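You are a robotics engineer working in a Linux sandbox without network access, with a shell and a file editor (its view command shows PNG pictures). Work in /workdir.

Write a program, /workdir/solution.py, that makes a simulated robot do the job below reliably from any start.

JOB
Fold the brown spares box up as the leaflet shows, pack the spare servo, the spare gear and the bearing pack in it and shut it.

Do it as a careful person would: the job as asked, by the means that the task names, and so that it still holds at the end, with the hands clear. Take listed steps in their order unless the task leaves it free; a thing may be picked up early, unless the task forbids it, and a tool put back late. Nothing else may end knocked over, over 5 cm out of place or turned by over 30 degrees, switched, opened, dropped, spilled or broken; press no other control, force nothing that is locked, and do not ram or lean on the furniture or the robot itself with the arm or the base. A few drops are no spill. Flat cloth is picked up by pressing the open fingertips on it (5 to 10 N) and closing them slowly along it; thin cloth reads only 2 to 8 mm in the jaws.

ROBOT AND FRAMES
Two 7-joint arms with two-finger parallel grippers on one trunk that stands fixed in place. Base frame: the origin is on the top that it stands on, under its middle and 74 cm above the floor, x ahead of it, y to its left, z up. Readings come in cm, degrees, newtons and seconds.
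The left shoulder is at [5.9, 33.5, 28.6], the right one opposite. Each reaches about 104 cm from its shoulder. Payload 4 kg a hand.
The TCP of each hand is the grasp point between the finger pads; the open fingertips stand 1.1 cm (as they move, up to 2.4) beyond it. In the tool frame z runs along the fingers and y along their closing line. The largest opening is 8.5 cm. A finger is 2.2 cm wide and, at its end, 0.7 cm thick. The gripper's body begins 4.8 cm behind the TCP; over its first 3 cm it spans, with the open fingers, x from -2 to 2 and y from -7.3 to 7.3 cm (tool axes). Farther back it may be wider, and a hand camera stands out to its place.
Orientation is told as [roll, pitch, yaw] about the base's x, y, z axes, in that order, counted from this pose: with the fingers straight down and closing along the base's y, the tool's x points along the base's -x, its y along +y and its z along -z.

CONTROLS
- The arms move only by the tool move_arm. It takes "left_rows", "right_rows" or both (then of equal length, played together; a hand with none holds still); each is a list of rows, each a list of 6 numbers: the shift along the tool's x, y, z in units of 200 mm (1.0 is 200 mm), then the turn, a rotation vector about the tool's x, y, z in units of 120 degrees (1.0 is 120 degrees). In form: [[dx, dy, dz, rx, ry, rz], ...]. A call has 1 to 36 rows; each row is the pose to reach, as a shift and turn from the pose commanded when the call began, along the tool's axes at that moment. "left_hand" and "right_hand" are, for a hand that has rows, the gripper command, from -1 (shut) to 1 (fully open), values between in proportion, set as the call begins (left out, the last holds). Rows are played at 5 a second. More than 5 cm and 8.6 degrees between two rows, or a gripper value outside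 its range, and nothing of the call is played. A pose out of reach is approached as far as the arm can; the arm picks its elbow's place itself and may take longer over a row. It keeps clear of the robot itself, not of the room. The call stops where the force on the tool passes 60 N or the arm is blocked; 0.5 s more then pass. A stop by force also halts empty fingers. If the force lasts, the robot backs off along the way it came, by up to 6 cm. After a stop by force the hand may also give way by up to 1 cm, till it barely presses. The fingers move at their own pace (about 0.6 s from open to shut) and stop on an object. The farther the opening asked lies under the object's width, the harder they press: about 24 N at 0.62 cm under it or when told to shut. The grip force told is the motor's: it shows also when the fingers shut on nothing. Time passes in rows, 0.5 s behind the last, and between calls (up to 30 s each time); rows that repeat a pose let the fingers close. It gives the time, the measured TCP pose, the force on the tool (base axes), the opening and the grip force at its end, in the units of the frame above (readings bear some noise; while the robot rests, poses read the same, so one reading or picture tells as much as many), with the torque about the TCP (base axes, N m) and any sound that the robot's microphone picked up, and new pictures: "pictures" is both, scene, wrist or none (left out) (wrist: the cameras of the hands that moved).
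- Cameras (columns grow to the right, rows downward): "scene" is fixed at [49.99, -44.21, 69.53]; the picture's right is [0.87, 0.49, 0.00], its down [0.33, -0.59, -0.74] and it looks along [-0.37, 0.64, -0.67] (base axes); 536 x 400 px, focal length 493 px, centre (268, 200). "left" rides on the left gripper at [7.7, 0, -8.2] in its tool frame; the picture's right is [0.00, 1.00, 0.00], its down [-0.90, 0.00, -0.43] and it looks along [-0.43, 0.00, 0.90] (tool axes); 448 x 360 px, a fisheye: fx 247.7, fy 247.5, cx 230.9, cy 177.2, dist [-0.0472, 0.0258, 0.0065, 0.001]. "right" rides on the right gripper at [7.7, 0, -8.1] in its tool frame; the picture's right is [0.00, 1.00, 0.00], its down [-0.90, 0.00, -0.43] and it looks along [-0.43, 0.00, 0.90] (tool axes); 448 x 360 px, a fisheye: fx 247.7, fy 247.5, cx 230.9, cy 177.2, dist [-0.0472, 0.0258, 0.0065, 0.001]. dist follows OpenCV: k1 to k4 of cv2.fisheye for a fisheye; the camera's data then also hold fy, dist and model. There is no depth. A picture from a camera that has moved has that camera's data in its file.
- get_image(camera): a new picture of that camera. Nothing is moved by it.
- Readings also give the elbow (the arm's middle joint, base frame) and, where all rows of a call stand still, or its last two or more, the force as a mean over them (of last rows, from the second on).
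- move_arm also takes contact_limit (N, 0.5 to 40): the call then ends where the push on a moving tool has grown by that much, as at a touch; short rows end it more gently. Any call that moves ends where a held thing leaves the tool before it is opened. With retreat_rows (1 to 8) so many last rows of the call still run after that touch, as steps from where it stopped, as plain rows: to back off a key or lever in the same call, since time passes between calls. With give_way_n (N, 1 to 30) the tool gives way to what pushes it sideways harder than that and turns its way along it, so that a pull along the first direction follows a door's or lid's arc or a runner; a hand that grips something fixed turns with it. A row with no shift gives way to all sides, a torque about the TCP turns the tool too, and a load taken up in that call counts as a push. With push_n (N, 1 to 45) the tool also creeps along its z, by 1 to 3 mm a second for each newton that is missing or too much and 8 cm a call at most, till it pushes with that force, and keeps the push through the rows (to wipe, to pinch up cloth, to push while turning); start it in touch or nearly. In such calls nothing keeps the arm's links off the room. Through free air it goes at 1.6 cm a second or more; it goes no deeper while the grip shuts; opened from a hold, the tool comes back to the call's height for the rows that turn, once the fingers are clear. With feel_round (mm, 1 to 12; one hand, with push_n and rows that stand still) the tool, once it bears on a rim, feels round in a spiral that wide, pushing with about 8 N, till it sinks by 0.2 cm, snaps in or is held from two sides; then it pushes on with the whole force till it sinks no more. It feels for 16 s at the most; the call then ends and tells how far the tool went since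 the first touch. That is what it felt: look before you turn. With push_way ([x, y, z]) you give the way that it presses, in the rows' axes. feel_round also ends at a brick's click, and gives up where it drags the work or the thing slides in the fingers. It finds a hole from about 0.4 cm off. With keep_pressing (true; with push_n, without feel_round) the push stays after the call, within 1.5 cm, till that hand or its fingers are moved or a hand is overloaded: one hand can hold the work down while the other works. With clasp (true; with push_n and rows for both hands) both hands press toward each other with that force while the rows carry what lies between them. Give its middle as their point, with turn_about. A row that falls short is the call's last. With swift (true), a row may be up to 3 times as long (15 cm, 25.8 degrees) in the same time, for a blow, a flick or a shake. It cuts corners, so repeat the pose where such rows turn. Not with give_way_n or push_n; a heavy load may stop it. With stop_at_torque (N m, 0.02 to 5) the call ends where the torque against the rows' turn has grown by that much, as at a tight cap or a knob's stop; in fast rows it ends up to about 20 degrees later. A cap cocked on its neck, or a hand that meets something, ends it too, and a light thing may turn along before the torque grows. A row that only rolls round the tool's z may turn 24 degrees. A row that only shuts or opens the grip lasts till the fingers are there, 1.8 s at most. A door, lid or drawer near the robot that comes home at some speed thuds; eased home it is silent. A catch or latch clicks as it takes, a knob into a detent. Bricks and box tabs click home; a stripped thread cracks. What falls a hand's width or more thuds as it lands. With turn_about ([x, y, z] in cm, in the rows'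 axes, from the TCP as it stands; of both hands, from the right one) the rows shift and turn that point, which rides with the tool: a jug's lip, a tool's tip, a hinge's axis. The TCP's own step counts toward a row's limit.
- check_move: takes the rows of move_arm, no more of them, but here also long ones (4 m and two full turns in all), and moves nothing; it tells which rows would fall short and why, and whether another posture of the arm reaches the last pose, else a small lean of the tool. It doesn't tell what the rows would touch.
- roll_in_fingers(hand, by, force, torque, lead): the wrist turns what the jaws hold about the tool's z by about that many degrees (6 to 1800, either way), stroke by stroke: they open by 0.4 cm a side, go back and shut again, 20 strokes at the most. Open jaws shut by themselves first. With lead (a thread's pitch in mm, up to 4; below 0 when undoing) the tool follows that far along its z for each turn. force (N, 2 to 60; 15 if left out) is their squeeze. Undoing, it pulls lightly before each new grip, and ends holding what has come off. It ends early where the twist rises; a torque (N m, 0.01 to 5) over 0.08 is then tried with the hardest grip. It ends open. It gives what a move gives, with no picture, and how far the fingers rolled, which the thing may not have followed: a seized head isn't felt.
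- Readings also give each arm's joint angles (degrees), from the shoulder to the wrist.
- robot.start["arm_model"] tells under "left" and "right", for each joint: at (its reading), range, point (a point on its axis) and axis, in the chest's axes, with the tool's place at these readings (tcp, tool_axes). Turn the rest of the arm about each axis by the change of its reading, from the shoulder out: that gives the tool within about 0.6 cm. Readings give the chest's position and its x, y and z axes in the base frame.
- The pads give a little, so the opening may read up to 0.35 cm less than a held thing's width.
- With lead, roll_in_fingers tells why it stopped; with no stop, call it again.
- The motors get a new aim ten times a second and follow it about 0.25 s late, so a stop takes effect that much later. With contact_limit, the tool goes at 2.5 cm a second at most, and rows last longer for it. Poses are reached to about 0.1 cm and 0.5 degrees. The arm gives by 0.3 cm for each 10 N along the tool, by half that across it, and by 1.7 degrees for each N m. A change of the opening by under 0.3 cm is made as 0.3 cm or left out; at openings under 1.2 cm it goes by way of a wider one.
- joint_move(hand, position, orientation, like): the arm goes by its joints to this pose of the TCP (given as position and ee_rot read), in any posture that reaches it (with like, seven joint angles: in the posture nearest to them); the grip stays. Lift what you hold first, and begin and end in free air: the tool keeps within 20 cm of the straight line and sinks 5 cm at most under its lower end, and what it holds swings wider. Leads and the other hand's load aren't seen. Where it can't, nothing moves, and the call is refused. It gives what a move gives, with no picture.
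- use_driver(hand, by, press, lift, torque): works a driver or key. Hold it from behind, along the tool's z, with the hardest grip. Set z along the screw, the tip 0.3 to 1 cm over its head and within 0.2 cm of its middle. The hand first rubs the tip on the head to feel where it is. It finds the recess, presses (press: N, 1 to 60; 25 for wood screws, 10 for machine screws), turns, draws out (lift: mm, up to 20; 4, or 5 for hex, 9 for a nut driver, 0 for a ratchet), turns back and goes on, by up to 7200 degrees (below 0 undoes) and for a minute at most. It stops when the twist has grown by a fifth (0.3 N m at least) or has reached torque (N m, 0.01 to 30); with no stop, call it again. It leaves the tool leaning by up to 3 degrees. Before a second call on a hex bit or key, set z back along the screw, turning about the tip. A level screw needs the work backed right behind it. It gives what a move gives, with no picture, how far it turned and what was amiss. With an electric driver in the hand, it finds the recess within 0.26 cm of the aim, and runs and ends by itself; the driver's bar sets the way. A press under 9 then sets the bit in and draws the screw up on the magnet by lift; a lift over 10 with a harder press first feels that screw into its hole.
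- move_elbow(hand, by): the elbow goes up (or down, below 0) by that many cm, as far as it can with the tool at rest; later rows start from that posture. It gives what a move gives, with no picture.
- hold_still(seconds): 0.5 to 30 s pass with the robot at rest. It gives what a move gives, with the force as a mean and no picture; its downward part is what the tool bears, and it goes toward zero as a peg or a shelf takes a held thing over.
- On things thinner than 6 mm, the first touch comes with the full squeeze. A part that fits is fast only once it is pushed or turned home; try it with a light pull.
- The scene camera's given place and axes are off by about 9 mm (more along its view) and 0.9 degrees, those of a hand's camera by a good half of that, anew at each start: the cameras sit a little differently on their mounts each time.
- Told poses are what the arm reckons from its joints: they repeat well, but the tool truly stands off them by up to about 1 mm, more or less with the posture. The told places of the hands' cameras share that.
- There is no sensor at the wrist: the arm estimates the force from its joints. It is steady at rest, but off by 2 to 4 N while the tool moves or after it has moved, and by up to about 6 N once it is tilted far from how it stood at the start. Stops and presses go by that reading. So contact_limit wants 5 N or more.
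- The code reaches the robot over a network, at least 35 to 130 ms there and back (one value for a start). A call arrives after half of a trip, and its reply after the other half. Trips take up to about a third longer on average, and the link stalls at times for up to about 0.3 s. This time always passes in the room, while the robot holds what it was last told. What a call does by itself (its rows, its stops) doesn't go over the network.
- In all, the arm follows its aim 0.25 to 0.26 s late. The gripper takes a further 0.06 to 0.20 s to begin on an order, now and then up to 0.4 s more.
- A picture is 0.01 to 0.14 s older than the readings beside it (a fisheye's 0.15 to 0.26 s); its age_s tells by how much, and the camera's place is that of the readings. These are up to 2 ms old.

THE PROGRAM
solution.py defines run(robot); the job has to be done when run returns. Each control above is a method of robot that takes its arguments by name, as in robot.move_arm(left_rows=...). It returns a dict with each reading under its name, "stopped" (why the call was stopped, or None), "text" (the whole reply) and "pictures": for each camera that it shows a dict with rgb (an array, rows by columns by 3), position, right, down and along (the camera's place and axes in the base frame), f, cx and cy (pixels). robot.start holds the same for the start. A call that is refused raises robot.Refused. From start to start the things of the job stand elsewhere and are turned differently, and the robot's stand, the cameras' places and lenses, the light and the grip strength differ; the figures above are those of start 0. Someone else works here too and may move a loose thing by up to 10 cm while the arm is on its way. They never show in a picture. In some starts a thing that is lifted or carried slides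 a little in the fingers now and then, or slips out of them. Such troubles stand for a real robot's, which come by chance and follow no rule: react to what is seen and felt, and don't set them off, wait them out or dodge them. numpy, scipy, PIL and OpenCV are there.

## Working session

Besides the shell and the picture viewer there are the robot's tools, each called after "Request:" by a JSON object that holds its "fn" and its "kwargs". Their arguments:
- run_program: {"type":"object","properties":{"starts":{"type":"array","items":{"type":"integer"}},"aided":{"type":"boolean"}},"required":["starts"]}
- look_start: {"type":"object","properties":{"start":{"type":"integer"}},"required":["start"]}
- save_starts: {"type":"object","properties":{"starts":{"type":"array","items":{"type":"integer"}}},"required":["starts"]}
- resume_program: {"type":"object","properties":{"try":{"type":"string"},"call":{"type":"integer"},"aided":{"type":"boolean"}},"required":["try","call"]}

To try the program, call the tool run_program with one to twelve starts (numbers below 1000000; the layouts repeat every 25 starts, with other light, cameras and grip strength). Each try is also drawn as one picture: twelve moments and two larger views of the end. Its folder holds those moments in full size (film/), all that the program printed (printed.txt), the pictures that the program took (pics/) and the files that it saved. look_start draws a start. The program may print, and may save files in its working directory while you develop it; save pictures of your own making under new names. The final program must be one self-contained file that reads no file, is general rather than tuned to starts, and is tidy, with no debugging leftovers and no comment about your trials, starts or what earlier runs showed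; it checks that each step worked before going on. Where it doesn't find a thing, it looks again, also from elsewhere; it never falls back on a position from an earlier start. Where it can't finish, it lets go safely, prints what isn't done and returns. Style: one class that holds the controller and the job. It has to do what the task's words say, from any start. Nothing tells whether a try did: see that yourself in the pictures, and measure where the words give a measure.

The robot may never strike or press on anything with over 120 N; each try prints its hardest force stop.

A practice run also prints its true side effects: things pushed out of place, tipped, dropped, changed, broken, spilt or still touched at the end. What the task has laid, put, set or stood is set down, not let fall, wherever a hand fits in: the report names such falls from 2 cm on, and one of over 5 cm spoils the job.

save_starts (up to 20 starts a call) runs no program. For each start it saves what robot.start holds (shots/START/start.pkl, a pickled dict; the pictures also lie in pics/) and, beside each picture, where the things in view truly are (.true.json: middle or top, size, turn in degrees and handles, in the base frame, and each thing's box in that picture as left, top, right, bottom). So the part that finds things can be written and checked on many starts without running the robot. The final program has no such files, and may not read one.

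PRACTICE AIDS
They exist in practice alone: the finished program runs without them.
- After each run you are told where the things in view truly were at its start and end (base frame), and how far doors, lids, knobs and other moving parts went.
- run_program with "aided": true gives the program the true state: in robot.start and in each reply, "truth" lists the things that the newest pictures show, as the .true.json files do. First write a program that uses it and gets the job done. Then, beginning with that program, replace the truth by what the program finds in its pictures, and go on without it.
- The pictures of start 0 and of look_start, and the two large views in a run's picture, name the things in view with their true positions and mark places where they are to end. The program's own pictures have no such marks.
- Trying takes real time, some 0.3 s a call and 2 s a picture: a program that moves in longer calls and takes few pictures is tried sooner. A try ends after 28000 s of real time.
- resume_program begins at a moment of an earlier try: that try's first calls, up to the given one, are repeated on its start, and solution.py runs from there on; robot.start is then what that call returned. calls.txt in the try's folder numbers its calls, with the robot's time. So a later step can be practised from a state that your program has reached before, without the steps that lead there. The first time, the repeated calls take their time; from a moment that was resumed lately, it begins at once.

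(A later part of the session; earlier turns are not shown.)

```bash
cd /workdir; cat src/b_moves.py; cat my/dev.py my/jv.py
```

```text
# ------------------------------------------------------------------------- strokes of one hand
def make_stroke(turns, places, states, cost, openings=0.0, samples=None, touching=FINGER_BALLS + 2,
                margin=(0.8, -0.3), presses=False):
    """One movement in a thing's own frame, in those variants that keep the hand off the card.

    places[i, j] and turns[i, j] are the tool's pose for variant i at point j, and states[j] the
    creases there.  The hand's first `touching` balls are meant to meet the card; `margin` is what
    the others should keep, and must keep.  Planning looks at the points listed in `samples`, and
    wants a stiff posture for a hand that `presses` hard.
    """
    openings = np.broadcast_to(openings, len(states))
    turns = np.broadcast_to(turns if turns.ndim == 4 else turns[:, None], places.shape + (3,))
    gaps = []
    for j, state in enumerate(states):
        centres, radii = hand_balls(places[:, j], turns[:, j], openings[j])
        gaps.append((card_distance(centres[:, touching:], state) - radii[touching:]).min(-1))
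    cost = cost + shortfall(np.min(gaps, 0), *margin)
    keep = np.isfinite(cost)
    if samples is None:
        samples = [0, 0, *np.linspace(1, len(states) - 1, 5).astype(int)]
    return SimpleNamespace(turns=turns[keep], places=places[keep], cost=cost[keep], states=states,
                           openings=openings, samples=samples, presses=presses)


def leanings(cameras, tilts, leans):
    """Every combination as tool orientations, with its tilt."""
    combos = np.array([(camera, tilt, lean) for camera in cameras for tilt in tilts
                       for lean in (leans if tilt else leans[:1])], float)
    return tool_turn(*combos.T), combos[:, 1]


def on_tips(turns, tips, length=TIP):
    """The TCP's places for each orientation, such that the lowest corner of the fingertips is level with tips."""
    sag = 1.1 * np.abs(turns[:, 2, 0]) + 0.6 * np.abs(turns[:, 2, 1])
    return tips + (sag[:, None] * Z - length * turns[..., 2])[:, None]


def finger_reach(turns, normal):
    """How far the shut fingertips stand out from their axis along a direction."""
    x, y = np.abs(turns[..., 0] @ normal), np.abs(turns[..., 1] @ normal)
    return np.maximum(1.1 * x + 0.6 * y, 0.6 * x + 1.1 * y)


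def hold_stroke(states, spots):
    """Press the shut fingers on one of some spots of a flat panel.

    Where the states have the box tipped, the fingers first lay the raised lid flat, along its arc.
    """
    rise = states[0].get("floor", 0.0)
    turns, tilts = leanings(range(0, 360, 30 if rise else 60), [0, 20, 35], range(0, 360, 45))
    if rise:
        slopes = np.linspace(rise + 21.0, 15.0, 7)
        lead = [{**states[0], "floor": max(rise - slope, 0.0)} for slope in slopes]
        ways = [[on_panel({"back wall": slope}, "lid", x, y, CARD) for slope in slopes] for x, y in spots]
    else:
        lead, ways = [states[0]] * 2, [[(x, y, CARD + z) for z in (6.0, 3.0)] for x, y in spots]
    places = [on_tips(turns, np.array(way + [(x, y, CARD)] * len(states))) for way, (x, y) in zip(ways, spots)]
    return make_stroke(np.tile(turns, (len(spots), 1, 1)), np.concatenate(places), lead + states,
                       np.tile(0.04 * np.abs(tilts - 15), len(spots)), samples=[0, -1],
                       touching=FINGER_BALLS if rise else 0, margin=(2.0, 0.6), presses=True)


def crease_stroke(angles, name):
    """Lift a flat panel by its edge with the shut fingers and swing it over.

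    The fingers are aimed inside the edge's arc, so that they bear on the edge and friction lifts it.
    """
    hinge, length, top = CREASES[name]
    outward = PANELS[name][2]
    azimuth = azimuth_of(outward)
    turns, tilts = leanings([azimuth, azimuth + 180], [0, 12, 24, 33], [azimuth + 90, azimuth - 90])
    swing = np.array([0, 0, 0, *np.arange(0.0, 15.0, 2.5), *np.arange(15.0, top, 5.0), top])
    radius = length - np.interp(swing, [0, 30, 75], [0.6, 0.75, 1.0])
    skin = np.interp(swing, [45, 90], [0.0, CARD / 2])
    sin, cos = np.sin(np.radians(swing)), np.cos(np.radians(swing))
    out = np.concatenate([[length + EDGE_GAP] * 2, radius * cos + skin * sin]) + 1.1
    up = np.concatenate([[6.0, 0.0], radius * sin + skin * (1 - cos)])
    tips = np.array([*hinge, 0.0]) + out[:, None] * outward + up[:, None] * Z
    states = [{**angles, name: a} for a in [0, 0, *swing]]
    if "wing" in name:                          # the hand waits aside till the other one has laid the lid flat
        tips[0] += 1.5 * outward + 4.0 * Z
        states[1:] = [{**state, "floor": angles["back wall"]} for state in states[1:]]
    return make_stroke(turns, on_tips(turns, tips), states, 0.15 * tilts)


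def ear_stroke(angles, name):
    """Sweep an ear inward with the shut fingers, low down and near its end.

    The wrist leans only away from the crease: else the fingers would bear on the ear's top edge,
    and the side wall would fold in its stead.
    """
    side, end = (1 if name.startswith("right") else -1), PANELS[name][2]
    turns, tilts = leanings(range(0, 360, 45), [0, 15, 28], [azimuth_of(end)])
    hinge = np.array([9.75 * side, 7.33 * end[1], 1.0])
    swing = np.array([-40, -40, -25, *np.arange(-10.0, 155.0, 10.0), 158])
    places = []
    for a in np.radians(swing):
        along, normal = end * np.cos(a) - side * X * np.sin(a), end * np.sin(a) + side * X * np.cos(a)
        offset = finger_reach(turns, normal) + CARD / 2
        places.append(hinge + 4.2 * along + offset[:, None] * normal)
    places = on_tips(turns, np.stack(places, 1))
    places[:, 0] -= 5.5 * turns[..., 2]
    return make_stroke(turns, places, [{**angles, name: max(a, 0)} for a in swing], 0.15 * tilts)


def front_wall_stroke(angles):
    """Pinch the creased inner wall, keep it upright, and swing the front wall up by it."""
    turns, tilts = leanings([0, 180], [0, 12, 24], [0, 180])
    swing = np.array([0, *np.arange(0.0, 91.0, 6.0)])
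    tips = [0.0, -7.65, 1.7] + 5.44 * spin(-X, swing) @ -Y
    tips[0] += 5.5 * Z
    states = [angles] * 2 + [{**angles, "front wall": a, "inner wall": 90 - a} for a in swing[2:]]
    return make_stroke(turns, on_tips(turns, tips), states, 0.1 * tilts, openings=[7.0] * 2 + [0.0] * (len(swing) - 2))


def roll_path(angles):
    """Push the front wall up and roll the inner wall over the ears: the fingertips' places, and the creases.

    The first six places bring the front wall up: by the inner wall where that stands upright, and by
    friction on the ridge where it has been rolled over before.
    """
    states = [{**angles, "front wall": a} for a in np.linspace(min(angles["front wall"], 80.0), 90.0, 4)]
    if angles.get("wall top", 0.0) + angles["inner wall"] < 75:
        tips = [on_panel(state, "inner wall", 0.0, -16.2, 0.0) - 1.1 * Y for state in states]
        lead = np.array([[0.0, -2.0, 4.5], [0.0, -2.0, 0.6]])
        roll = [(-5.0, 6.8, 3, 65), (-3.0, 5.4, 6, 85), (-2.8, 4.3, 8, 95), (-3.0, 3.3, 15, 105), (-3.6, 2.6, 25, 112)]
    else:
        tips = [on_panel(state, "wall top", 0.0, -13.09, 0.0) - [0.0, 0.4, 0.3] for state in states]
        lead = np.array([[0.0, -2.0, 5.0], [0.0, -1.2, 0.2]])
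        roll = [(-5.3, 5.0, 40, 85), (-4.6, 4.2, 40, 92), (-4.2, 3.3, 40, 100)]
    tips, states = [*(tips[0] + lead), *tips], [angles, angles, *states]
    for y, z, top, inner in roll + [(-4.5, 2.2, 40, 116), (-5.2, 2.1, 50, 118), (-5.9, 2.1, 56, 120)]:
        if z < tips[5][2]:
            tips.append(np.array([0.0, y, z]))
            states.append({**states[5], "wall top": top, "inner wall": inner})
    return np.array(tips), states


def roll_stroke(angles):
    tips, states = roll_path(angles)
    turns, tilts = leanings([90, -90], [0, 12, 24], [0, 180])
    return make_stroke(turns, on_tips(turns, tips), states, 0.12 * tilts, samples=[0, 0, 1, 5, 7, 9, 11, 13],
                       presses=True)


def raise_stroke(angles):
    """Push on the lid's creased flap with the shut fingers: friction swings the back wall up."""
    swing = np.array([0, 0, 0, *np.arange(4.0, 105.0, 4.0)])
    lid = np.interp(swing, [0, 12, 40], [0.0, 7.0, 14.0])
    flap = np.interp(swing, [0, 8, 40], [88.0, 85.0, 68.0])
    states = [{**angles, "back wall": s - a, "lid": a, "lid flap": b} for s, a, b in zip(swing, lid, flap)]
    tips = np.array([on_panel(state, "lid flap", 0.0, 28.4, 0.0) for state in states]) + 1.1 * Y
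    tips[:2] += [[0.0, 4.0, 5.0], [0.0, 4.0, 0.0]]
    states[:2] = [angles, angles]
    turns, tilts = leanings([90, -90], [0, 12, 24], [0, 180])
    return make_stroke(turns, on_tips(turns, tips), states, 0.1 * tilts)


def shut_strokes(angles):
    """Shut the lid with two hands, point for point in step; `phases` names each point's part.

    The rear hand pushes the lid over while the front hand braces the front wall.  The front hand then
    takes the lid by its flap, the rear hand goes behind the back wall as a stop, and the front hand
    tucks the flap in and presses the lid home.
    """
    def state(lid, flap):
        return {**angles, "back wall": 90.0, "lid": lid, "lid flap": flap}

    def behind(creases):
        if creases["back wall"] + creases["lid"] < 90:
            return on_panel(creases, "lid", 0.0, 26.94, 0.0) - 2.9 * Z
        return on_panel(creases, "lid", 0.0, 24.0, 0.0)

    def on_flap(lid, flap):
        return on_panel(state(lid, flap), "lid flap", 0.0, 28.9, 0.0)

    def add(phase, creases, rear=None, front=None, tilt=None):
        """Add a point, at which all that is left out stays as it was."""
        point = [phase, creases, rear, front, tilt]
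        line.append([line[-1][n] if part is None else part for n, part in enumerate(point)])

    line, brace = [], np.array([0.0, -7.9, 5.1])
    start = behind({**angles, "back wall": angles["back wall"] - 17})
    add("hover", angles, start + 6 * Z, brace - 6 * BRACE, 28.0)
    add("brace", angles, front=brace)
    add("push", angles, rear=start)
    for swing in np.linspace(angles["back wall"] + angles["lid"], 151.0, 24):
        pushed = {**angles, "back wall": min(swing - 10.0, 90.0), "lid": max(swing - 90.0, 10.0)}
        add("push", pushed, rear=behind(pushed))
    held, slid = state(57.0, angles["lid flap"]), behind(pushed) + [0, 2.6, -1.5]
    add("push", held, rear=slid)
    for point in (brace + [0, -1, 1.5], brace + [0, -3.5, 3.5]):
        add("unbrace", held, front=point)
    for point in (brace + [0, -4, 8.5], on_flap(60, 44) + [0, -2, 2.5]):
        add("reach", held, front=point, tilt=20.0)
    for lid, flap in ((60, 44), (62, 55), (64, 64)):
        add("take", state(lid, flap), front=on_flap(lid, flap))
    for point in (slid + [0, 2, 3], [0, 10, 12], [0, 9, 3.8], [0, 7.75, 3.8]):
        add("stop", state(64, 64), rear=point)
    for lid, flap, tilt in ((64, 70, 20), (65, 80, 20), (66, 90, 20), (68, 100, 20), (69, 108, 20), (72, 110, 20),
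                            (75, 110, 18), (77, 106, 13), (78.5, 103, 8), (79.7, 100, 6)):
        add("tuck", state(lid, flap), front=on_flap(lid, flap), tilt=tilt)
    tucked, last = state(79.0, 95.0), line[-1][3]
    add("leave", tucked, front=last + [0, -1.2, 0.1])
    for point in (last + [0, -3, 1.2], [0, -9, 11], [0, -3, 11], [0, -3, 8.5]):
        add("over", tucked, front=point, tilt=20.0)
    add("press", state(90.0, 90.0), front=[0, -3, 5.3])
    phases, states, rear, front, front_tilts = zip(*line)
    phases = np.array(phases)
    samples = [0, 1, 2, 12, 20, *np.flatnonzero(phases[1:] != phases[:-1])[2:], -1]

    turns, tilts = leanings([90, -90], [0, 15, 27], [0, 180, 90])
    edge = 1.1 * np.sign(turns[..., 1:2, 0]) * turns[..., 0]
    rear = make_stroke(turns, np.array(rear) + (edge - TIP * turns[..., 2])[:, None], states, 0.08 * tilts,
                       samples=samples, touching=FINGER_BALLS + 8)
    turns, tilts = leanings([90, -90], [0, 15, 27], [0, 180])
    turns = spin(X, front_tilts) @ turns[:, None]
    braced = np.isin(phases, ["hover", "brace", "push", "unbrace"])
    edge = np.where(braced[:, None], 0.0, 1.1) * np.sign(turns[..., 1:2, 0]) * turns[..., 0]
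    front = make_stroke(turns, np.array(front) - edge - TIP * turns[..., 2], states, 0.08 * tilts,
                        samples=samples, presses=True)
    rear.phases = phases
    return rear, front


def step_strokes(name):
    """The strokes of the working and of the holding hand for a step, clear of all that is folded by then."""
    angles = {}
    for stage in STAGES[:1 + next(n for n, stage in enumerate(STAGES) if name in stage)]:
        for other in stage:
            angles.update(OUTCOME[other] if other != name else {})
    if name == "lid":
        return shut_strokes(angles)
    if "wing" in name:
        work, spots = crease_stroke(angles, name), [(-x * PANELS[name][2][0], y) for x in (2.5, 5.5) for y in (17, 20)]
    elif name in CREASES:
        work = crease_stroke(angles, name)
        middle = np.array([0.0, 21.0 if "lid" in name else 0.0])
        spots = middle - np.array([[0, 0], [4.5, 0], [3, 3], [3, -3]]) @ [PANELS[name][2][:2], PANELS[name][2][1::-1]]
    elif "ear" in name:
        work, spots = ear_stroke(angles, name), [(x, y) for x in (-4, 4) for y in (-3, 3, 10)]
    elif name == "back wall":
        work, spots = raise_stroke(angles), [(0, 0), (0, -2), (-3, 0), (3, 0)]
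    elif name == "front wall":
        work, spots = front_wall_stroke(angles), [(0, 0), (0, 4), (-4, 3), (4, 3)]
    else:
        work, spots = roll_stroke(angles), [(0, 2.5), (0, 4.5), (-3, 4), (3, 4)]
    return work, hold_stroke([work.states[j] for j in work.samples[2:]], spots)


def make_step(name):
    """A step's two strokes, with what each pair of their variants costs for the hands being close."""
    work, hold = step_strokes(name)
    beside = np.array(hold.samples)[np.minimum(np.arange(len(work.samples)), len(hold.samples) - 1)]
    holding = hand_balls(hold.places[:, beside], hold.turns[:, beside])
    gaps = [ball_gap(hand_balls(places[work.samples], turns[work.samples], work.openings.max()), holding).min(-1)
            for places, turns in zip(work.places, work.turns)]
    crowding = shortfall(np.array(gaps), *HAND_MARGIN)
    support = [[x, SUPPORT[name], 0.0] for x in (-6.0, 6.0) if name in SUPPORT]
    righting = righting_stroke(work.states[0]) if "wing" in name else None
    return SimpleNamespace(work=work, hold=hold, beside=beside, crowding=crowding, support=support, righting=righting,
                           least=(work.cost[:, None] + hold.cost + crowding).min())


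def remaining(stages, done):
    """The stages without the steps that are done."""
    return [rest for rest in ([name for name in stage if name not in done] for stage in stages) if rest]


def raised_sides(angles):
    """The signs of x at which a side wall is up."""
    return [s for s, name in ((1, "right side"), (-1, "left side")) if angles.get(name, 0.0) > 70]


def nudge_stroke(length):
    """Slide an item along its x by a length: push it from behind, if need be off its middle, or draw it by its top.

    The variants that draw it are marked `on_top`.  They are planned from TOP_LEAD along their way, since
    the fingers have room over an item even where that lies against a wall.
    """
    turns, tilts = leanings(range(0, 360, 45), [0, 20, 35], range(0, 360, 45))
    behind = np.array([[-4.7, 0.0, 6.0], [-4.7, 0.0, 0.4], [-3.0, 0.0, 0.4], [length - 3.0, 0.0, 0.4]])
    on_top = np.array([[TOP_LEAD, 0, 6.0], [TOP_LEAD, 0, 0], [4.5, 0, 0], [length, 0, 0]]) + [0.5, 0.0, ITEM_HEIGHT]
    paths = ((behind, 0.0), (behind - 1.5 * Y, 4.5), (behind + 1.5 * Y, 4.5), (on_top, 2.0))
    places = np.concatenate([on_tips(turns, tips) for tips, _ in paths])
    cost = np.concatenate([0.003 * tilts ** 2 + toll for _, toll in paths])
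    stroke = make_stroke(np.tile(turns, (len(paths), 1, 1)), places, [{}] * 4, cost, samples=[0, 1, 2, 3])
    stroke.on_top = np.repeat([tips is on_top for tips, _ in paths], len(turns))
    return stroke


def tow_stroke(angles):
    """Take hold of the box to slide it: pinch a side wall that is up, or else press on the flat floor."""
    sides = raised_sides(angles)
    if not sides:
        turns, tilts = leanings(range(0, 360, 45), [0, 20, 35], range(0, 360, 45))
        tips = np.array([[0.0, 6.0, 5.0 + CARD], [0.0, 6.0, CARD]])
        return make_stroke(turns, on_tips(turns, tips), [{}] * 2, 0.003 * tilts ** 2, samples=[0, 1])
    turns, tilts = leanings([90, -90], [0, 20, 35], [90, -90])
    spots = [np.array([[9.7 * s, y, 8.0], [9.7 * s, y, 2.6]]) for s in sides for y in (-3, 0, 3)]
    return make_stroke(np.tile(turns, (len(spots), 1, 1)), np.concatenate([on_tips(turns, tips) for tips in spots]),
                       [angles] * 2, np.tile(0.05 * tilts, len(spots)), openings=3.5, samples=[0, 1])


def righting_stroke(angles):
    """Pinch a side wall of the box that is tipped back, and turn the box down on its floor again."""
    slopes = (angles["back wall"] - SAG) * np.array([1.0, *np.linspace(1.0, 0.02, 7)])
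    states = [{**angles, "floor": slope} for slope in slopes]
    turns, tilts = leanings([90, -90], [0, 12, 24, 36], [-90])
    turns = spin(-X, slopes) @ turns[:, None]
    ways = [np.array([on_panel(state, "floor", x, y, 2.8) for state in states]) for x in (-9.7, 9.7) for y in (-2, 2)]
    places = [way - np.array([TIP + 6.0, *[TIP] * 7])[:, None] * turns[..., 2] for way in ways]
    return make_stroke(np.tile(turns, (len(ways), 1, 1, 1)), np.concatenate(places), states,
                       np.tile(0.05 * np.abs(tilts - 18), len(ways)), openings=3.5, samples=[0, 1, 4, 7])


def grasp_stroke(name):
    """Come down on an item with the jaws about level, in the item's own frame; `widths` are the jaws' on it."""
    turns, places, cost, widths = [], [], [], []
    for azimuth, width in ITEMS[name].grips.items():
        cameras = [azimuth + 90, azimuth - 90]
        level, tilts = leanings(cameras, [0, 15, 28, 40], cameras)
        for slant in (0.0,) if name == "spare gear" else (0.0, -12.0, 12.0):
            height = 0.35 + width / 2 * np.sin(np.radians(abs(slant)))
            turns.append(spin(heading(cameras[0]), slant) @ level)
            places.append(on_tips(turns[-1], np.array([[7.5], [height]]) * Z, tip_length(width)))
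            cost.append(0.003 * tilts ** 2 + 0.03 * slant ** 2 + 0.5 * width - 1.5)
            widths += [width] * len(level)
    stroke = make_stroke(np.concatenate(turns), np.concatenate(places), [{}] * 2, np.concatenate(cost),
                         openings=max(widths) + JAW_ROOM, samples=[0, 1])
    stroke.widths = np.array(widths)
    return stroke


def view_stroke(height):
    """Hold the hand camera over a spot."""
    turns, tilts = leanings(range(0, 360, 30), [0, 25], range(0, 360, 60))
    places = height * Z - 0.65 * LENS * turns[..., 0] * [1, 1, 0] - 0.7 * height * turns[..., 2] * [1, 1, 0]
    return make_stroke(turns, places[:, None], [{}], 0.06 * tilts, samples=[0])


# ---- dev only
import pickle, time, base64, zlib, traceback
np.set_printoptions(suppress=True, linewidth=200, precision=1)
USE_TRUTH = False
REC = []; LOG = []; _print = print
def print(*a): LOG.append(' '.join(map(str, a)))
def gapinfo(o):
    B = []
    for h in HANDS:
        R = Rotation.from_euler('xyz', o[h + '_ee_rot'], degrees=True).as_matrix() @ TOOL_DOWN; p = np.array(o[h + '_position'])
        B.append((arm_balls(h, p, R, o[h + '_opening'], np.array(o[h + '_elbow'])), arm_balls(h, p, R, o[h + '_opening'])))
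    g = cdist(B[0][0][0], B[1][0][0]) - B[0][0][1][:, None] - B[1][0][1]; i, j = np.unravel_index(np.argmin(g), g.shape)
    return f'gap {g.min():.1f} balls {i} {j} model {ball_gap(B[0][1], B[1][1]):.1f} j3 {o["left_joint angles"][2]} {o["right_joint angles"][2]}'
class Spy:
    def __init__(s, robot):
        s._r = robot; s.start = robot.start; s.Refused = robot.Refused; s.n = 0; s.T = {}; s.fresh = set(); s.note(robot.start)
    def note(s, o):
        for t in o.get('truth', []): s.T[t['name']] = t; s.fresh.add(t['name'])
    def __getattr__(s, k):
        f = getattr(s._r, k)
        def g(**a):
            s.n += 1; o = f(**a); s.note(o); t = o.get('text', '')
            for l in t.split('\n'):
                if 'heard' in l: print('   ', s.n, l[:100])
                if 'out of reach' in l and k != 'move_elbow': print('   ', s.n, 'SHORT', l[:200])
            st = o.get('stopped')
            if 'other arm' in t and k != 'check_move': print('    NOTE', gapinfo(o))
            if st and 'as was asked' not in st: print('   ', s.n, 'STOP', st[:150])
            return o
        return g
    def box(s):
        t = s.T.get('brown spares box')
        if t is None: return None, {}
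        return np.array([*t['centre'][:2], t['yaw']]), {n[17:]: t['now'] for n, t in s.T.items() if 'now' in t and n in s.fresh and n.startswith('brown')}
def short(n): return ''.join(x[0] for x in n.split()) if ' ' in n else n
def wrapm(name, fn):
    old = getattr(BoxPacker, name); setattr(BoxPacker, name, lambda s, *a, **k: fn(old, s, *a, **k))
def _shoot(old, s, *a, **k):
    if not getattr(s, 'closing', 0): s.robot.fresh = set()
    out = old(s, *a, **k); s.shots = out
    if len(out) == 3: s.first = out
    return out
wrapm('shoot', _shoot)
def _look(old, s, step=None, likely=True, shots=None):
    prior = (s.pose.copy(), dict(s.angles)); names = ENOUGH.get(step, ()); n0 = s.robot.n
    if shots: s.first = shots; print('  NOTE close', [c for c, _, _ in shots])
    try: stayed = old(s, step, likely, shots)
    finally:
        p, A = s.robot.box()
        REC.append(dict(shots=[(c, {**q, 'rgb': cv2.imencode('.jpg', q['rgb'], [1, 97])[1]}, b) for c, q, b in s.first], prior=prior, step=step, truth=(p, A), gains=s.gains, mounts=dict(s.mounts), table=s.table,
                        items={n: s.robot.T.get(n) for n in ITEMS}, n=s.robot.n, close=bool(shots)))
    if not likely: print('  NOTE unlikely')
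    if s.has_moved(prior[0], s.pose): print('  NOTE box moved', s.robot.n, prior[0], s.pose)
    if s.robot.n > n0 + 4: print('  NOTE look took', s.robot.n - n0, 'calls')
    if p is not None:
        d = wrap(s.pose - p)
        if step or np.abs(d) @ [1, 1, .2] > 0.5:
            print('  look', s.robot.n, p, 'err', d.round(2).tolist(), s.robot.T['brown spares box']['tilt'] or '', {short(k): (round(float(s.angles.get(k, 0))), round(v)) for k, v in A.items() if k in names or abs(v - s.angles.get(k, 0)) > 9})
    elif step: print('  look', s.robot.n, s.pose, {short(k): round(float(s.angles.get(k, 0))) for k in names})
    return stayed
wrapm('look', _look)
def _cal(old, s, views):
    ok = old(s, views); p, _ = s.robot.box()
    if not ok or p is not None and np.abs(wrap(s.pose - p)) @ [1, 1, .2] > 0.6: print('  calibrate', ok, s.pose, p)
    return ok
wrapm('calibrate', _cal)
def _plan(old, s):
    t = time.time(); old(s); o = ''; last = None
    for p in s.plan:
        if last is None or (p.pose != last).any(): o += f' | {p.pose.round()}'
        last = p.pose; o += f" {short(p.name)}:{p.cost:.0f}"
    print('plan', s.pose.round(), f'{time.time() - t:.0f}s', o)
wrapm('make_plan', _plan)
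def _tow(old, s, goal):
    a = s.pose; old(s, goal); print('  tow', s.robot.n, a.round(), '->', s.pose, 'goal', goal.pose.round())
wrapm('tow', _tow)
def _carry(old, s, name, *a):
    p = s.items[name]; r = old(s, name, *a); t = s.robot.T.get(name)
    print('  carry', s.robot.n, name, p.round(), '->', s.items[name], r, t and (t['centre'], t['tilt'])); return r
wrapm('carry', _carry)
KEYS = ('gains', 'mounts', 'table', 'pose', 'angles', 'items', 'packed', 'done', 'plan')
STATES = {}
def keep(s):
    STATES[s.robot.n + getattr(s, 'n0', 0)] = pickle.dumps(({k: getattr(s, k) for k in KEYS}, ROOM, s.position, s.turn))
def _fold(old, s, attempt):
    keep(s); print(f'== {s.robot.n + getattr(s, "n0", 0)} {s.plan[0].name} t={s.reading["t"]:.0f}'); r = old(s, attempt)
    if not r[1]: print('  FAILED', r[0])
    return r
def _engage(old, s):
    hand, i, k = old(s); st = s.steps[s.plan[0].name]; f = lambda v: ' '.join(f'{x:.1f}' for x in v)
    print('  by', hand, 'x', f(st.work.turns[i, 0][:, 0]), 'z', f(st.work.turns[i, 0][:, 2]), 'hold', f(st.hold.places[k, -1]), 'z', f(st.hold.turns[k, 0][:, 2])); return hand, i, k
wrapm('engage', _engage)
wrapm('fold_next', _fold)
def _pack(old, s, name):
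    keep(s); print(f'== {s.robot.n + getattr(s, "n0", 0)} pack {name}'); return old(s, name)
wrapm('pack', _pack)
def _over(old, s, hand, seconds):
    old(s, hand, seconds)
    if VERBOSE: print('  top', hand, s.force(hand))
wrapm('overbend', _over)
VERBOSE = False
ROOM = None; _rd = room_distances
def room_distances(*a):
    global ROOM
    ROOM = a; return _rd(*a)
def dev_run(robot, body, state=None):
    global ROOM
    b = BoxPacker(Spy(robot)); t0 = time.time()
    if state:
        b.n0, blob = state; d, ROOM, b.position, b.turn = pickle.loads(zlib.decompress(base64.b64decode(blob))); b.__dict__.update(d); b.room = _rd(*ROOM)
    try: body(b); print('FINISHED'); _print('FINISHED')
    except Exception as e:
        print('UNFINISHED', repr(e), b.robot.n, [f'{f.name}:{f.lineno}' for f in traceback.extract_tb(e.__traceback__) if f.name[0] not in '<_'][2:]); _print(LOG[-1][:300])
    finally:
        print(f't={b.reading["t"]:.0f} calls={b.robot.n} real={time.time() - t0:.0f}')
        open('log.txt', 'w').write('\n'.join(LOG) + '\n'); pickle.dump(REC, open('rec.pkl', 'wb')); pickle.dump(STATES, open('states.pkl', 'wb'))
def rd(s, h, tag='', cams=()):
    u = spin(Z, s.pose[2]); p, R = s.measured(h); s.robot.fresh = set()
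    for c in cams: s.robot.get_image(camera=c)
    q, A = s.robot.box(); o = ''
    if cams:
        o = f"box {to_local(s.pose, [*q[:2], 0])[:2].round(1).tolist()} " + str({short(k): round(v) for k, v in A.items() if abs(v - s.seen.get(k, -9)) > 1.5 and (k in s.seen or abs(v) > 2)}).replace("'", '')
        s.seen.update({k: v for k, v in A.items() if abs(v - s.seen.get(k, -9)) > 1.5})
    print(tag, 'tip', to_local(s.pose, p + TIP * R[:, 2]).round(2).tolist(), 'lag', ((s.position[h] - p) @ u).round(2).tolist(), 'F', s.force(h) @ u, o)
BoxPacker.seen = {}
def _feel(old, s, hand, place, outward, force):
    r = old(s, hand, place, outward, force); p = s.measured(hand)[0]
    e = float((p - place) @ outward + EDGE_GAP)
    print('  edge', r, round(e, 2), 'lag', round(float((p - s.position[hand]) @ outward), 2), 'z', round(float((p - place)[2]), 2), 'F', round(float(s.force(hand) @ outward), 1), round(float(s.force(hand)[2]), 1), 'NOTE' if abs(e) > 0.7 or not r else ''); return r
wrapm('feel_edge', _feel)
def _hold(old, s, hand, place, way, force):
    r = old(s, hand, place, way, force); u = spin(Z, s.pose[2]); o = ''
    if HOLDLOG:
        s.robot.get_image(camera='scene'); q, _ = s.robot.box()
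        if q is not None: o = f'box {to_local(s.pose, [*q[:2], 0])[:2].round(2).tolist()} {wrap(q[2] - s.pose[2]):.1f}'
    print('  hold', 'NOTE none' if r is None else (r @ u)[:2].round(2).tolist(), s.force(hand) @ u, o); return r
wrapm('take_hold', _hold)
HOLDLOG = False
def _nudge(old, s, name):
    p = s.items[name]; r = old(s, name); t = s.robot.T.get(name)
    print('  NOTE nudge', s.robot.n, name, p.round(), '->', s.items[name], r, t and (t['centre'], t['tilt'])); return r
wrapm('nudge', _nudge)
def _seek(old, s, name):
    print('  NOTE seek', s.robot.n, name); old(s, name)
wrapm('seek_item', _seek)
def _roll(old, s, hand, places):
    s.peak = 0; r = old(s, hand, places); print('  roll', r, 'peak', round(s.peak), 'NOTE' if s.peak > 25 or not r else ''); return r
wrapm('roll_over', _roll)
def _play(old, s, hand, *a, **k):
    r = old(s, hand, *a, **k); s.peak = max(getattr(s, 'peak', 0), s.force(hand)[2]); return r
wrapm('play', _play)
def _settle(old, s, hand, position, turn):
    e = s.posture_error(hand); t = s.reading['t']; q = s.reading[hand + '_joint angles']; r = old(s, hand, position, turn)
    if e > 110 and s.room is not None: print('  NOTE unwind', s.robot.n, hand, q, r)
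    elif s.room is not None: print('  posture', s.robot.n, hand, round(e), 'bend', q[5], r or 'NOTE refused', f"{s.reading['t'] - t:.1f}s", round(s.posture_error(hand)))
    return r
wrapm('take_posture', _settle)
def _hover(old, s, name, *a):
    p = s.items[name]; r = old(s, name, *a)
    if not r: print('  NOTE hover', s.robot.n, name, p, s.items[name])
    return r
wrapm('hover', _hover)
def _close(old, s, name):
    s.closing = 1; r = old(s, name); s.closing = 0; return r
wrapm('close_shots', _close)
def _up(old, s):
    n = s.robot.n; old(s); print('  stand up', n, s.robot.n, 'peak', round(s.peak_any))
wrapm('stand_up', lambda old, s: (setattr(s, 'peak_any', 0), _up(old, s)))
def _play2(old, s, hand, *a, **k):
    r = old(s, hand, *a, **k); s.peak_any = max(getattr(s, 'peak_any', 0), np.linalg.norm(s.force(hand))); return r
wrapm('play', _play2)
def run(robot): dev_run(robot, BoxPacker.do_steps if STATE else BoxPacker.do_job, STATE)
```

```bash
cd /workdir; grep -n "wing\|FAILED\|STOP\|NOTE\|stand up" runs/126_start6023/log.txt | cut -c1-330
```

```text
2:  NOTE unwind 25 left [-96.4, -35.9, -148.3, 70.3, -18.1, 78.5, -46.0] False
5:  NOTE unwind 62 left [-152.1, -16.2, -129.8, 104.0, -14.0, 66.0, 27.1] True
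13:  NOTE unwind 141 left [-23.2, -9.5, -148.0, 120.4, 17.2, 79.1, 33.6] True
37:  NOTE look took 10 calls
40:  NOTE look took 10 calls
70:== 628 left lid wing t=1042
75:  edge False -1.7 lag -0.0 z -0.03 F 1.9 1.8 NOTE
76:  stand up 663 675 peak 22
78:== 679 right lid wing t=1149
83:  stand up 712 723 peak 22
```

```bash
cd /workdir; sed -n 58,110p runs/126_start6023/log.txt | cut -c1-330; grep -h -A8 "== .* wing" runs/126_*/log.txt | grep "edge\|look\|FAILED\|hold" | cut -c1-200
```

```text
  look 561 [  19.8  -19.  -150. ] err [0.16, -0.07, -0.16]  {'ls': (91, 89), 'fw': (87, 89), 'rs': (88, 89)}
== 561 lid flap t=928
  posture 563 right 20 bend 31.3 True 1.6s 1
  posture 568 left 24 bend 24.6 True 1.8s 2
  by right x 0.0 1.0 0.0 z 0.0 0.0 -1.0 hold -1.0 15.5 2.7 z 0.4 0.4 -0.8
  hold [0.06, 0.27] [ -4.7 -15.3  39.2] 
  edge True 0.01 lag 0.72 z 0.03 F 14.1 0.2 
  look 600 [  19.8  -19.2 -150. ] err [0.2, -0.05, -0.32]  {'lf': (56, 52)}
== 600 back wall t=987
  by right x 0.0 1.0 0.0 z 0.0 0.0 -1.0 hold 2.0 -1.0 2.9 z 0.4 0.4 -0.8
  hold [0.03, 0.05] [ -6.6 -12.2  37.3] 
  look 628 [  19.8  -19.3 -150. ] err [0.27, 0.0, -0.03]  {'lid': (0, 0), 'bw': (52, 40)}
== 628 left lid wing t=1042
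  posture 631 left 9 bend 34.1 True 1.1s 1
  look 640 [  19.8  -19.3 -150. ] err [-0.16, -0.35, 5.21]  {'bw': (52, 40)}
  by right x -1.0 -0.0 -0.0 z 0.0 -0.2 -1.0 hold 4.9 16.4 3.0 z 0.2 0.2 -0.9
  hold [0.08, 0.27] [ -7.7 -16.8  38.9] 
  edge False -1.7 lag -0.0 z -0.03 F 1.9 1.8 NOTE
  stand up 663 675 peak 22
  look 679 [  20.  -20. -145.] err [0.15, -0.07, 0.62]  {'llw': (118, 0), 'bw': (52, 39)}
== 679 right lid wing t=1149
  posture 680 right 23 bend 35.3 True 8.7s 1
  by right x 1.0 -0.0 -0.0 z -0.0 -0.4 -0.9 hold -3.3 17.0 3.0 z 0.3 -0.0 -0.9
  hold [0.07, 0.16] [ -6.3 -18.8  38.7] 
  edge True -0.1 lag 0.4 z -0.05 F 13.9 3.1 
  stand up 712 723 peak 22
  look 727 [  20.   -19.9 -144. ] err [0.16, -0.11, -0.36]  {'llw': (118, 0), 'bw': (52, 38)}
  posture 728 right 24 bend 34.6 True 7.7s 1
  tow 749 [  20.  -20. -144.] -> [  22.9  -25.  -134.3] goal [  23.  -25. -135.]
== 749 pack spare servo
  posture 763 left 50 bend 59.4 True 3.3s 2
  carry 774 spare servo [18. 42. 42.] -> [ 25.7 -20.5 146.8] True ([25.2, -20.5, 1.3], 0)
== 774 pack spare gear
  carry 801 spare gear [15. 54.  0.] -> [ 25.2 -26.8   0. ] True ([25.2, -27.0, 1.3], 0)
== 801 pack bearing pack
  carry 823 bearing pack [42. 38. -0.] -> [ 18.1 -27.7  -2. ] True ([18.4, -27.3, 1.4], 0)
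== 823 lid t=1424
  posture 825 left 33 bend 25.6 True 2.1s 3
  by right x 0.0 0.9 -0.5 z -0.0 -0.5 -0.9 hold -0.0 -4.8 7.2 z 0.0 0.5 -0.9
  hold [0.16, 0.67] [ -4.5 -10.   33.3] 
  look 857 [  23.   -25.3 -135. ] err [0.07, -0.05, 0.25]  {'llw': (118, -15), 'lid': (91, 91), 'bw': (87, 87), 'wt': (90, 76), 'iw': (90, 103)}
FINISHED
t=1524 calls=864 real=1103
  by left x 1.0 -0.0 0.0 z 0.0 0.0 -1.0 hold -3.3 17.0 3.0 z 0.3 -0.0 -0.9
  hold [0.02, -0.02] [  0.4 -10.4  37.7] 
  edge True -0.38 lag 0.94 z 0.01 F 15.8 2.7 
  look 626 [22.  -7.2 -7. ] err [0.17, 0.03, 0.25]  {'rlw': (100, 98)}
  by right x -1.0 0.0 0.0 z 0.0 0.0 -1.0 hold 3.3 17.0 3.0 z -0.3 0.0 -0.9
  hold [0.0, -0.01] [-0.8  3.8 38. ] 
  edge True 0.28 lag 0.93 z 0.03 F 10.9 4.8 
  look 691 [ 19.  -10.5  -7. ] err [0.13, 0.06, 0.06]  {}
  look 707 [ 21.9 -19.6  -6. ] err [0.11, 0.53, 0.08]  {}
  by left x 1.0 -0.0 -0.0 z -0.0 -0.2 -1.0 hold -4.9 16.4 3.0 z -0.2 0.2 -0.9
  hold [-0.06, 0.16] [  9.  -18.6  39. ] 
  edge True -0.32 lag 0.62 z 0.02 F 14.8 -1.1 
  look 663 [ 22.1  15.5 -42. ] err [0.11, 0.25, -0.23]  {'rlw': (98, 94)}
  by left x -1.0 -0.0 -0.0 z 0.0 -0.4 -0.9 hold 3.3 17.0 3.0 z -0.3 0.0 -0.9
  hold [-0.03, 0.04] [  6.7 -19.8  38.7] 
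  edge True 0.25 lag 0.43 z -0.08 F 13.5 1.8 
  look 709 [ 22.5  15.7 -43. ] err [0.16, 0.17, 0.02]  {'llw': (100, 94)}
  by right x 1.0 -0.0 -0.0 z -0.0 -0.2 -1.0 hold -4.9 16.4 3.0 z -0.2 0.2 -0.9
  hold [0.08, 0.35] [ -4.7 -16.7  37.8] 
  edge True -0.16 lag 0.72 z -0.04 F 13.6 3.5 
  look 636 [ 26.3 -15.5 -65. ] err [-0.26, 0.04, -0.66]  {'lf': (36, 51), 'rlw': (100, 93)}
  look 666 [  19.3  -14.1 -139. ] err [-0.18, 0.13, -1.0]  {'lf': (36, 50)}
  by right x -1.0 -0.0 -0.0 z 0.0 -0.2 -1.0 hold 4.9 16.4 3.0 z 0.2 0.2 -0.9
  hold [0.03, 0.02] [ -7.9 -14.9  37.6] 
  edge True -0.1 lag 0.81 z 0.02 F 13.8 0.7 
  look 705 [  19.2  -14.7 -139. ] err [-0.05, 0.06, -0.03]  {'llw': (102, 95), 'lf': (36, 50)}
  look 619 [21. -4. -8.] err [0.06, -0.2, -1.92]  {}
  by left x 1.0 -0.0 0.0 z 0.0 0.0 -1.0 hold -3.3 17.0 3.0 z 0.3 -0.0 -0.9
  hold [-0.02, -0.02] [ -2.1 -13.8  37.8] 
  edge True -0.8 lag 0.88 z 0.06 F 13.6 0.6 NOTE
  look 659 [ 21.2  -3.7 -10. ] err [0.07, -0.21, 0.05]  {'rlw': (98, 97)}
  by right x -1.0 0.0 0.0 z 0.0 0.2 -1.0 hold 3.3 17.0 3.0 z -0.3 0.0 -0.9
  hold [-0.01, -0.01] [-3.   3.2 37.8] 
  edge True -0.09 lag 0.94 z -0.06 F 13.6 2.2 
  look 707 [ 21.2  -3.6 -10. ] err [0.08, -0.14, -0.09]  {}
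  by left x 1.0 -0.0 -0.0 z -0.0 -0.2 -1.0 hold -2.5 15.6 2.9 z 0.0 0.6 -0.8
  hold [-0.01, 0.09] [  7.7 -15.   39.5] 
  edge True -0.44 lag 0.71 z 0.01 F 14.6 2.0 
  look 711 [ 21.3  19.2 -43. ] err [-0.11, -0.12, -0.37]  {'rlw': (94, 95)}
  by left x -1.0 -0.0 -0.0 z 0.0 -0.2 -1.0 hold 3.3 17.0 3.0 z -0.3 0.0 -0.9
  hold [-0.05, 0.18] [  7.6 -14.3  38.7] 
  edge False -1.58 lag 0.19 z -0.02 F 3.0 5.4 NOTE
  look 759 [ 21.3  19.1 -44. ] err [-0.1, -0.14, -0.5]  {'llw': (-9, 0)}
  look 770 [ 21.3  19.1 -44. ] err [0.61, 0.12, 1.56]  {'llw': (-8, 0)}
  by left x -1.0 -0.0 -0.0 z 0.0 -0.4 -0.9 hold 4.9 16.4 3.0 z 0.2 0.2 -0.9
  hold [-0.01, 0.06] [  6.1 -16.3  38.3] 
  edge True -0.27 lag 0.74 z -0.03 F 19.0 8.5 
  look 816 [ 21.5  19.3 -43. ] err [-0.01, -0.13, -0.65]  {'llw': (92, 93)}
  by right x -1.0 0.0 0.0 z 0.0 0.0 -1.0 hold 3.3 17.0 3.0 z -0.3 0.0 -0.9
  hold [0.01, -0.01] [  1.1 -10.4  38. ] 
  edge True -0.47 lag 0.8 z 0.06 F 13.2 -0.5 
  look 693 [  19.8    5.1 -171. ] err [-0.11, -0.07, 0.53]  {'llw': (96, 97)}
  by right x 1.0 -0.0 0.0 z 0.0 0.0 -1.0 hold -3.3 17.0 3.0 z 0.3 -0.0 -0.9
  hold [0.0, 0.0] [ 0.6  0.1 38.4] 
  edge True 0.02 lag 0.77 z 0.03 F 12.9 0.9 
  look 779 [ 22.8  32.3 174. ] err [-0.28, 0.02, 1.3]  {'rlw': (112, 96)}
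  look 787 [ 22.8  32.3 174. ] err [-0.28, -0.01, 1.52]  {'rlw': (112, 96)}
  look 643 [ 23.7  21.7 -21. ] err [0.31, 0.19, -0.34]  {}
  by left x 1.0 -0.0 -0.0 z -0.0 -0.2 -1.0 hold -4.9 16.4 3.0 z -0.2 0.2 -0.9
  hold [-0.04, 0.23] [  1.7 -17.2  38.6] 
  edge True -0.5 lag 0.67 z 0.04 F 13.3 0.4 
  look 685 [ 24.1  22.1 -21. ] err [0.16, 0.08, -0.61]  {'rlw': (100, 95)}
  by left x -1.0 -0.0 -0.0 z 0.0 -0.4 -0.9 hold 4.9 16.4 3.0 z 0.2 0.2 -0.9
  hold [-0.01, 0.19] [ -0.9 -16.7  38.1] 
  edge True 0.33 lag 0.4 z -0.07 F 14.8 4.4 
  look 734 [ 24.4  22.4 -23. ] err [0.23, 0.14, 0.11]  {'llw': (94, 94)}
  by left x 1.0 -0.0 -0.0 z -0.0 -0.2 -1.0 hold -2.5 15.6 2.9 z 0.0 0.6 -0.8
  hold [0.09, 0.38] [ -4.7 -16.9  37.8] 
  edge True -0.23 lag 0.83 z 0.1 F 12.3 0.9 
  look 581 [26.5 27.6  1. ] err [-0.03, 0.27, 0.37]  {'rlw': (92, 95)}
  look 591 [26.5 27.6  1. ] err [-0.1, 0.91, 0.68]  {}
  by left x 1.0 -0.0 0.0 z 0.0 -0.5 -0.8 hold 2.5 16.2 3.0 z 0.0 0.3 -0.9
  hold [0.1, 0.31] [ -4.6 -15.8  36.9] 
  edge True -0.47 lag 0.45 z -0.09 F 15.5 3.8 
  look 628 [26.7 28.2  2. ] err [-0.11, 0.17, -0.02]  {}
  by left x -1.0 -0.0 -0.0 z 0.0 -0.2 -1.0 hold 2.5 15.6 2.9 z 0.0 0.6 -0.8
  hold [-0.08, 0.29] [  4.7 -17.   38.2] 
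  edge True -0.18 lag 0.75 z -0.05 F 16.2 4.7 
  look 611 [ 27.5  24.  -43. ] err [-0.05, 0.05, 0.29]  {'llw': (100, 95)}
  by left x 1.0 -0.0 -0.0 z -0.0 -0.2 -1.0 hold -4.9 16.4 3.0 z -0.2 0.2 -0.9
  hold [-0.06, 0.26] [  1.2 -17.7  37.2] 
  edge True 0.16 lag 0.71 z 0.04 F 12.6 1.5 
  look 686 [ 27.3  23.9 -29. ] err [0.0, -0.01, 0.27]  {'rlw': (96, 95)}
  by right x -1.0 -0.0 -0.0 z 0.0 -0.2 -1.0 hold 4.9 16.4 3.0 z 0.2 0.2 -0.9
  hold [-0.01, -0.04] [ 4.8  1.5 38.5] 
  edge True -0.3 lag 1.05 z -0.05 F 13.7 -0.9 
  look 621 [ 37.3  32.7 167. ] err [0.18, -0.07, -0.65]  {'llw': (100, 95)}
  by right x 1.0 -0.0 -0.0 z -0.0 -0.2 -1.0 hold -5.5 19.2 2.7 z 0.0 0.3 -0.9
  hold [0.0, 0.02] [ 8.   1.1 36.9] 
  edge True -0.51 lag 1.0 z -0.04 F 14.3 -0.5 
  look 675 [ 37.3  32.8 166. ] err [0.1, -0.08, -0.25]  {'rlw': (94, 94)}
  by right x 1.0 -0.0 -0.0 z -0.0 -0.2 -1.0 hold -5.5 19.2 2.7 z 0.0 0.3 -0.9
  hold [0.01, -0.03] [ 6.1  0.2 39.5] 
  edge True -0.19 lag 0.9 z 0.04 F 11.9 1.3 
  look 649 [ 33.8  24.5 148. ] err [0.04, -0.23, -0.76]  {}
  by right x -1.0 -0.0 -0.0 z 0.0 -0.2 -1.0 hold 4.9 16.4 3.0 z 0.2 0.2 -0.9
  hold [-0.02, 0.02] [ 0.5 -0.9 38.6] 
  edge True -0.01 lag 0.99 z 0.08 F 14.9 -0.2 
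  look 721 [ 31.9  32.9 177. ] err [-0.07, -0.18, 0.18]  {'llw': (99, 96)}
  look 640 [  19.8  -19.3 -150. ] err [-0.16, -0.35, 5.21]  {'bw': (52, 40)}
  by right x -1.0 -0.0 -0.0 z 0.0 -0.2 -1.0 hold 4.9 16.4 3.0 z 0.2 0.2 -0.9
  hold [0.08, 0.27] [ -7.7 -16.8  38.9] 
  edge False -1.7 lag -0.0 z -0.03 F 1.9 1.8 NOTE
  look 679 [  20.  -20. -145.] err [0.15, -0.07, 0.62]  {'llw': (118, 0), 'bw': (52, 39)}
  by right x 1.0 -0.0 -0.0 z -0.0 -0.4 -0.9 hold -3.3 17.0 3.0 z 0.3 -0.0 -0.9
  hold [0.07, 0.16] [ -6.3 -18.8  38.7] 
  edge True -0.1 lag 0.4 z -0.05 F 13.9 3.1 
  look 727 [  20.   -19.9 -144. ] err [0.16, -0.11, -0.36]  {'llw': (118, 0), 'bw': (52, 38)}
```

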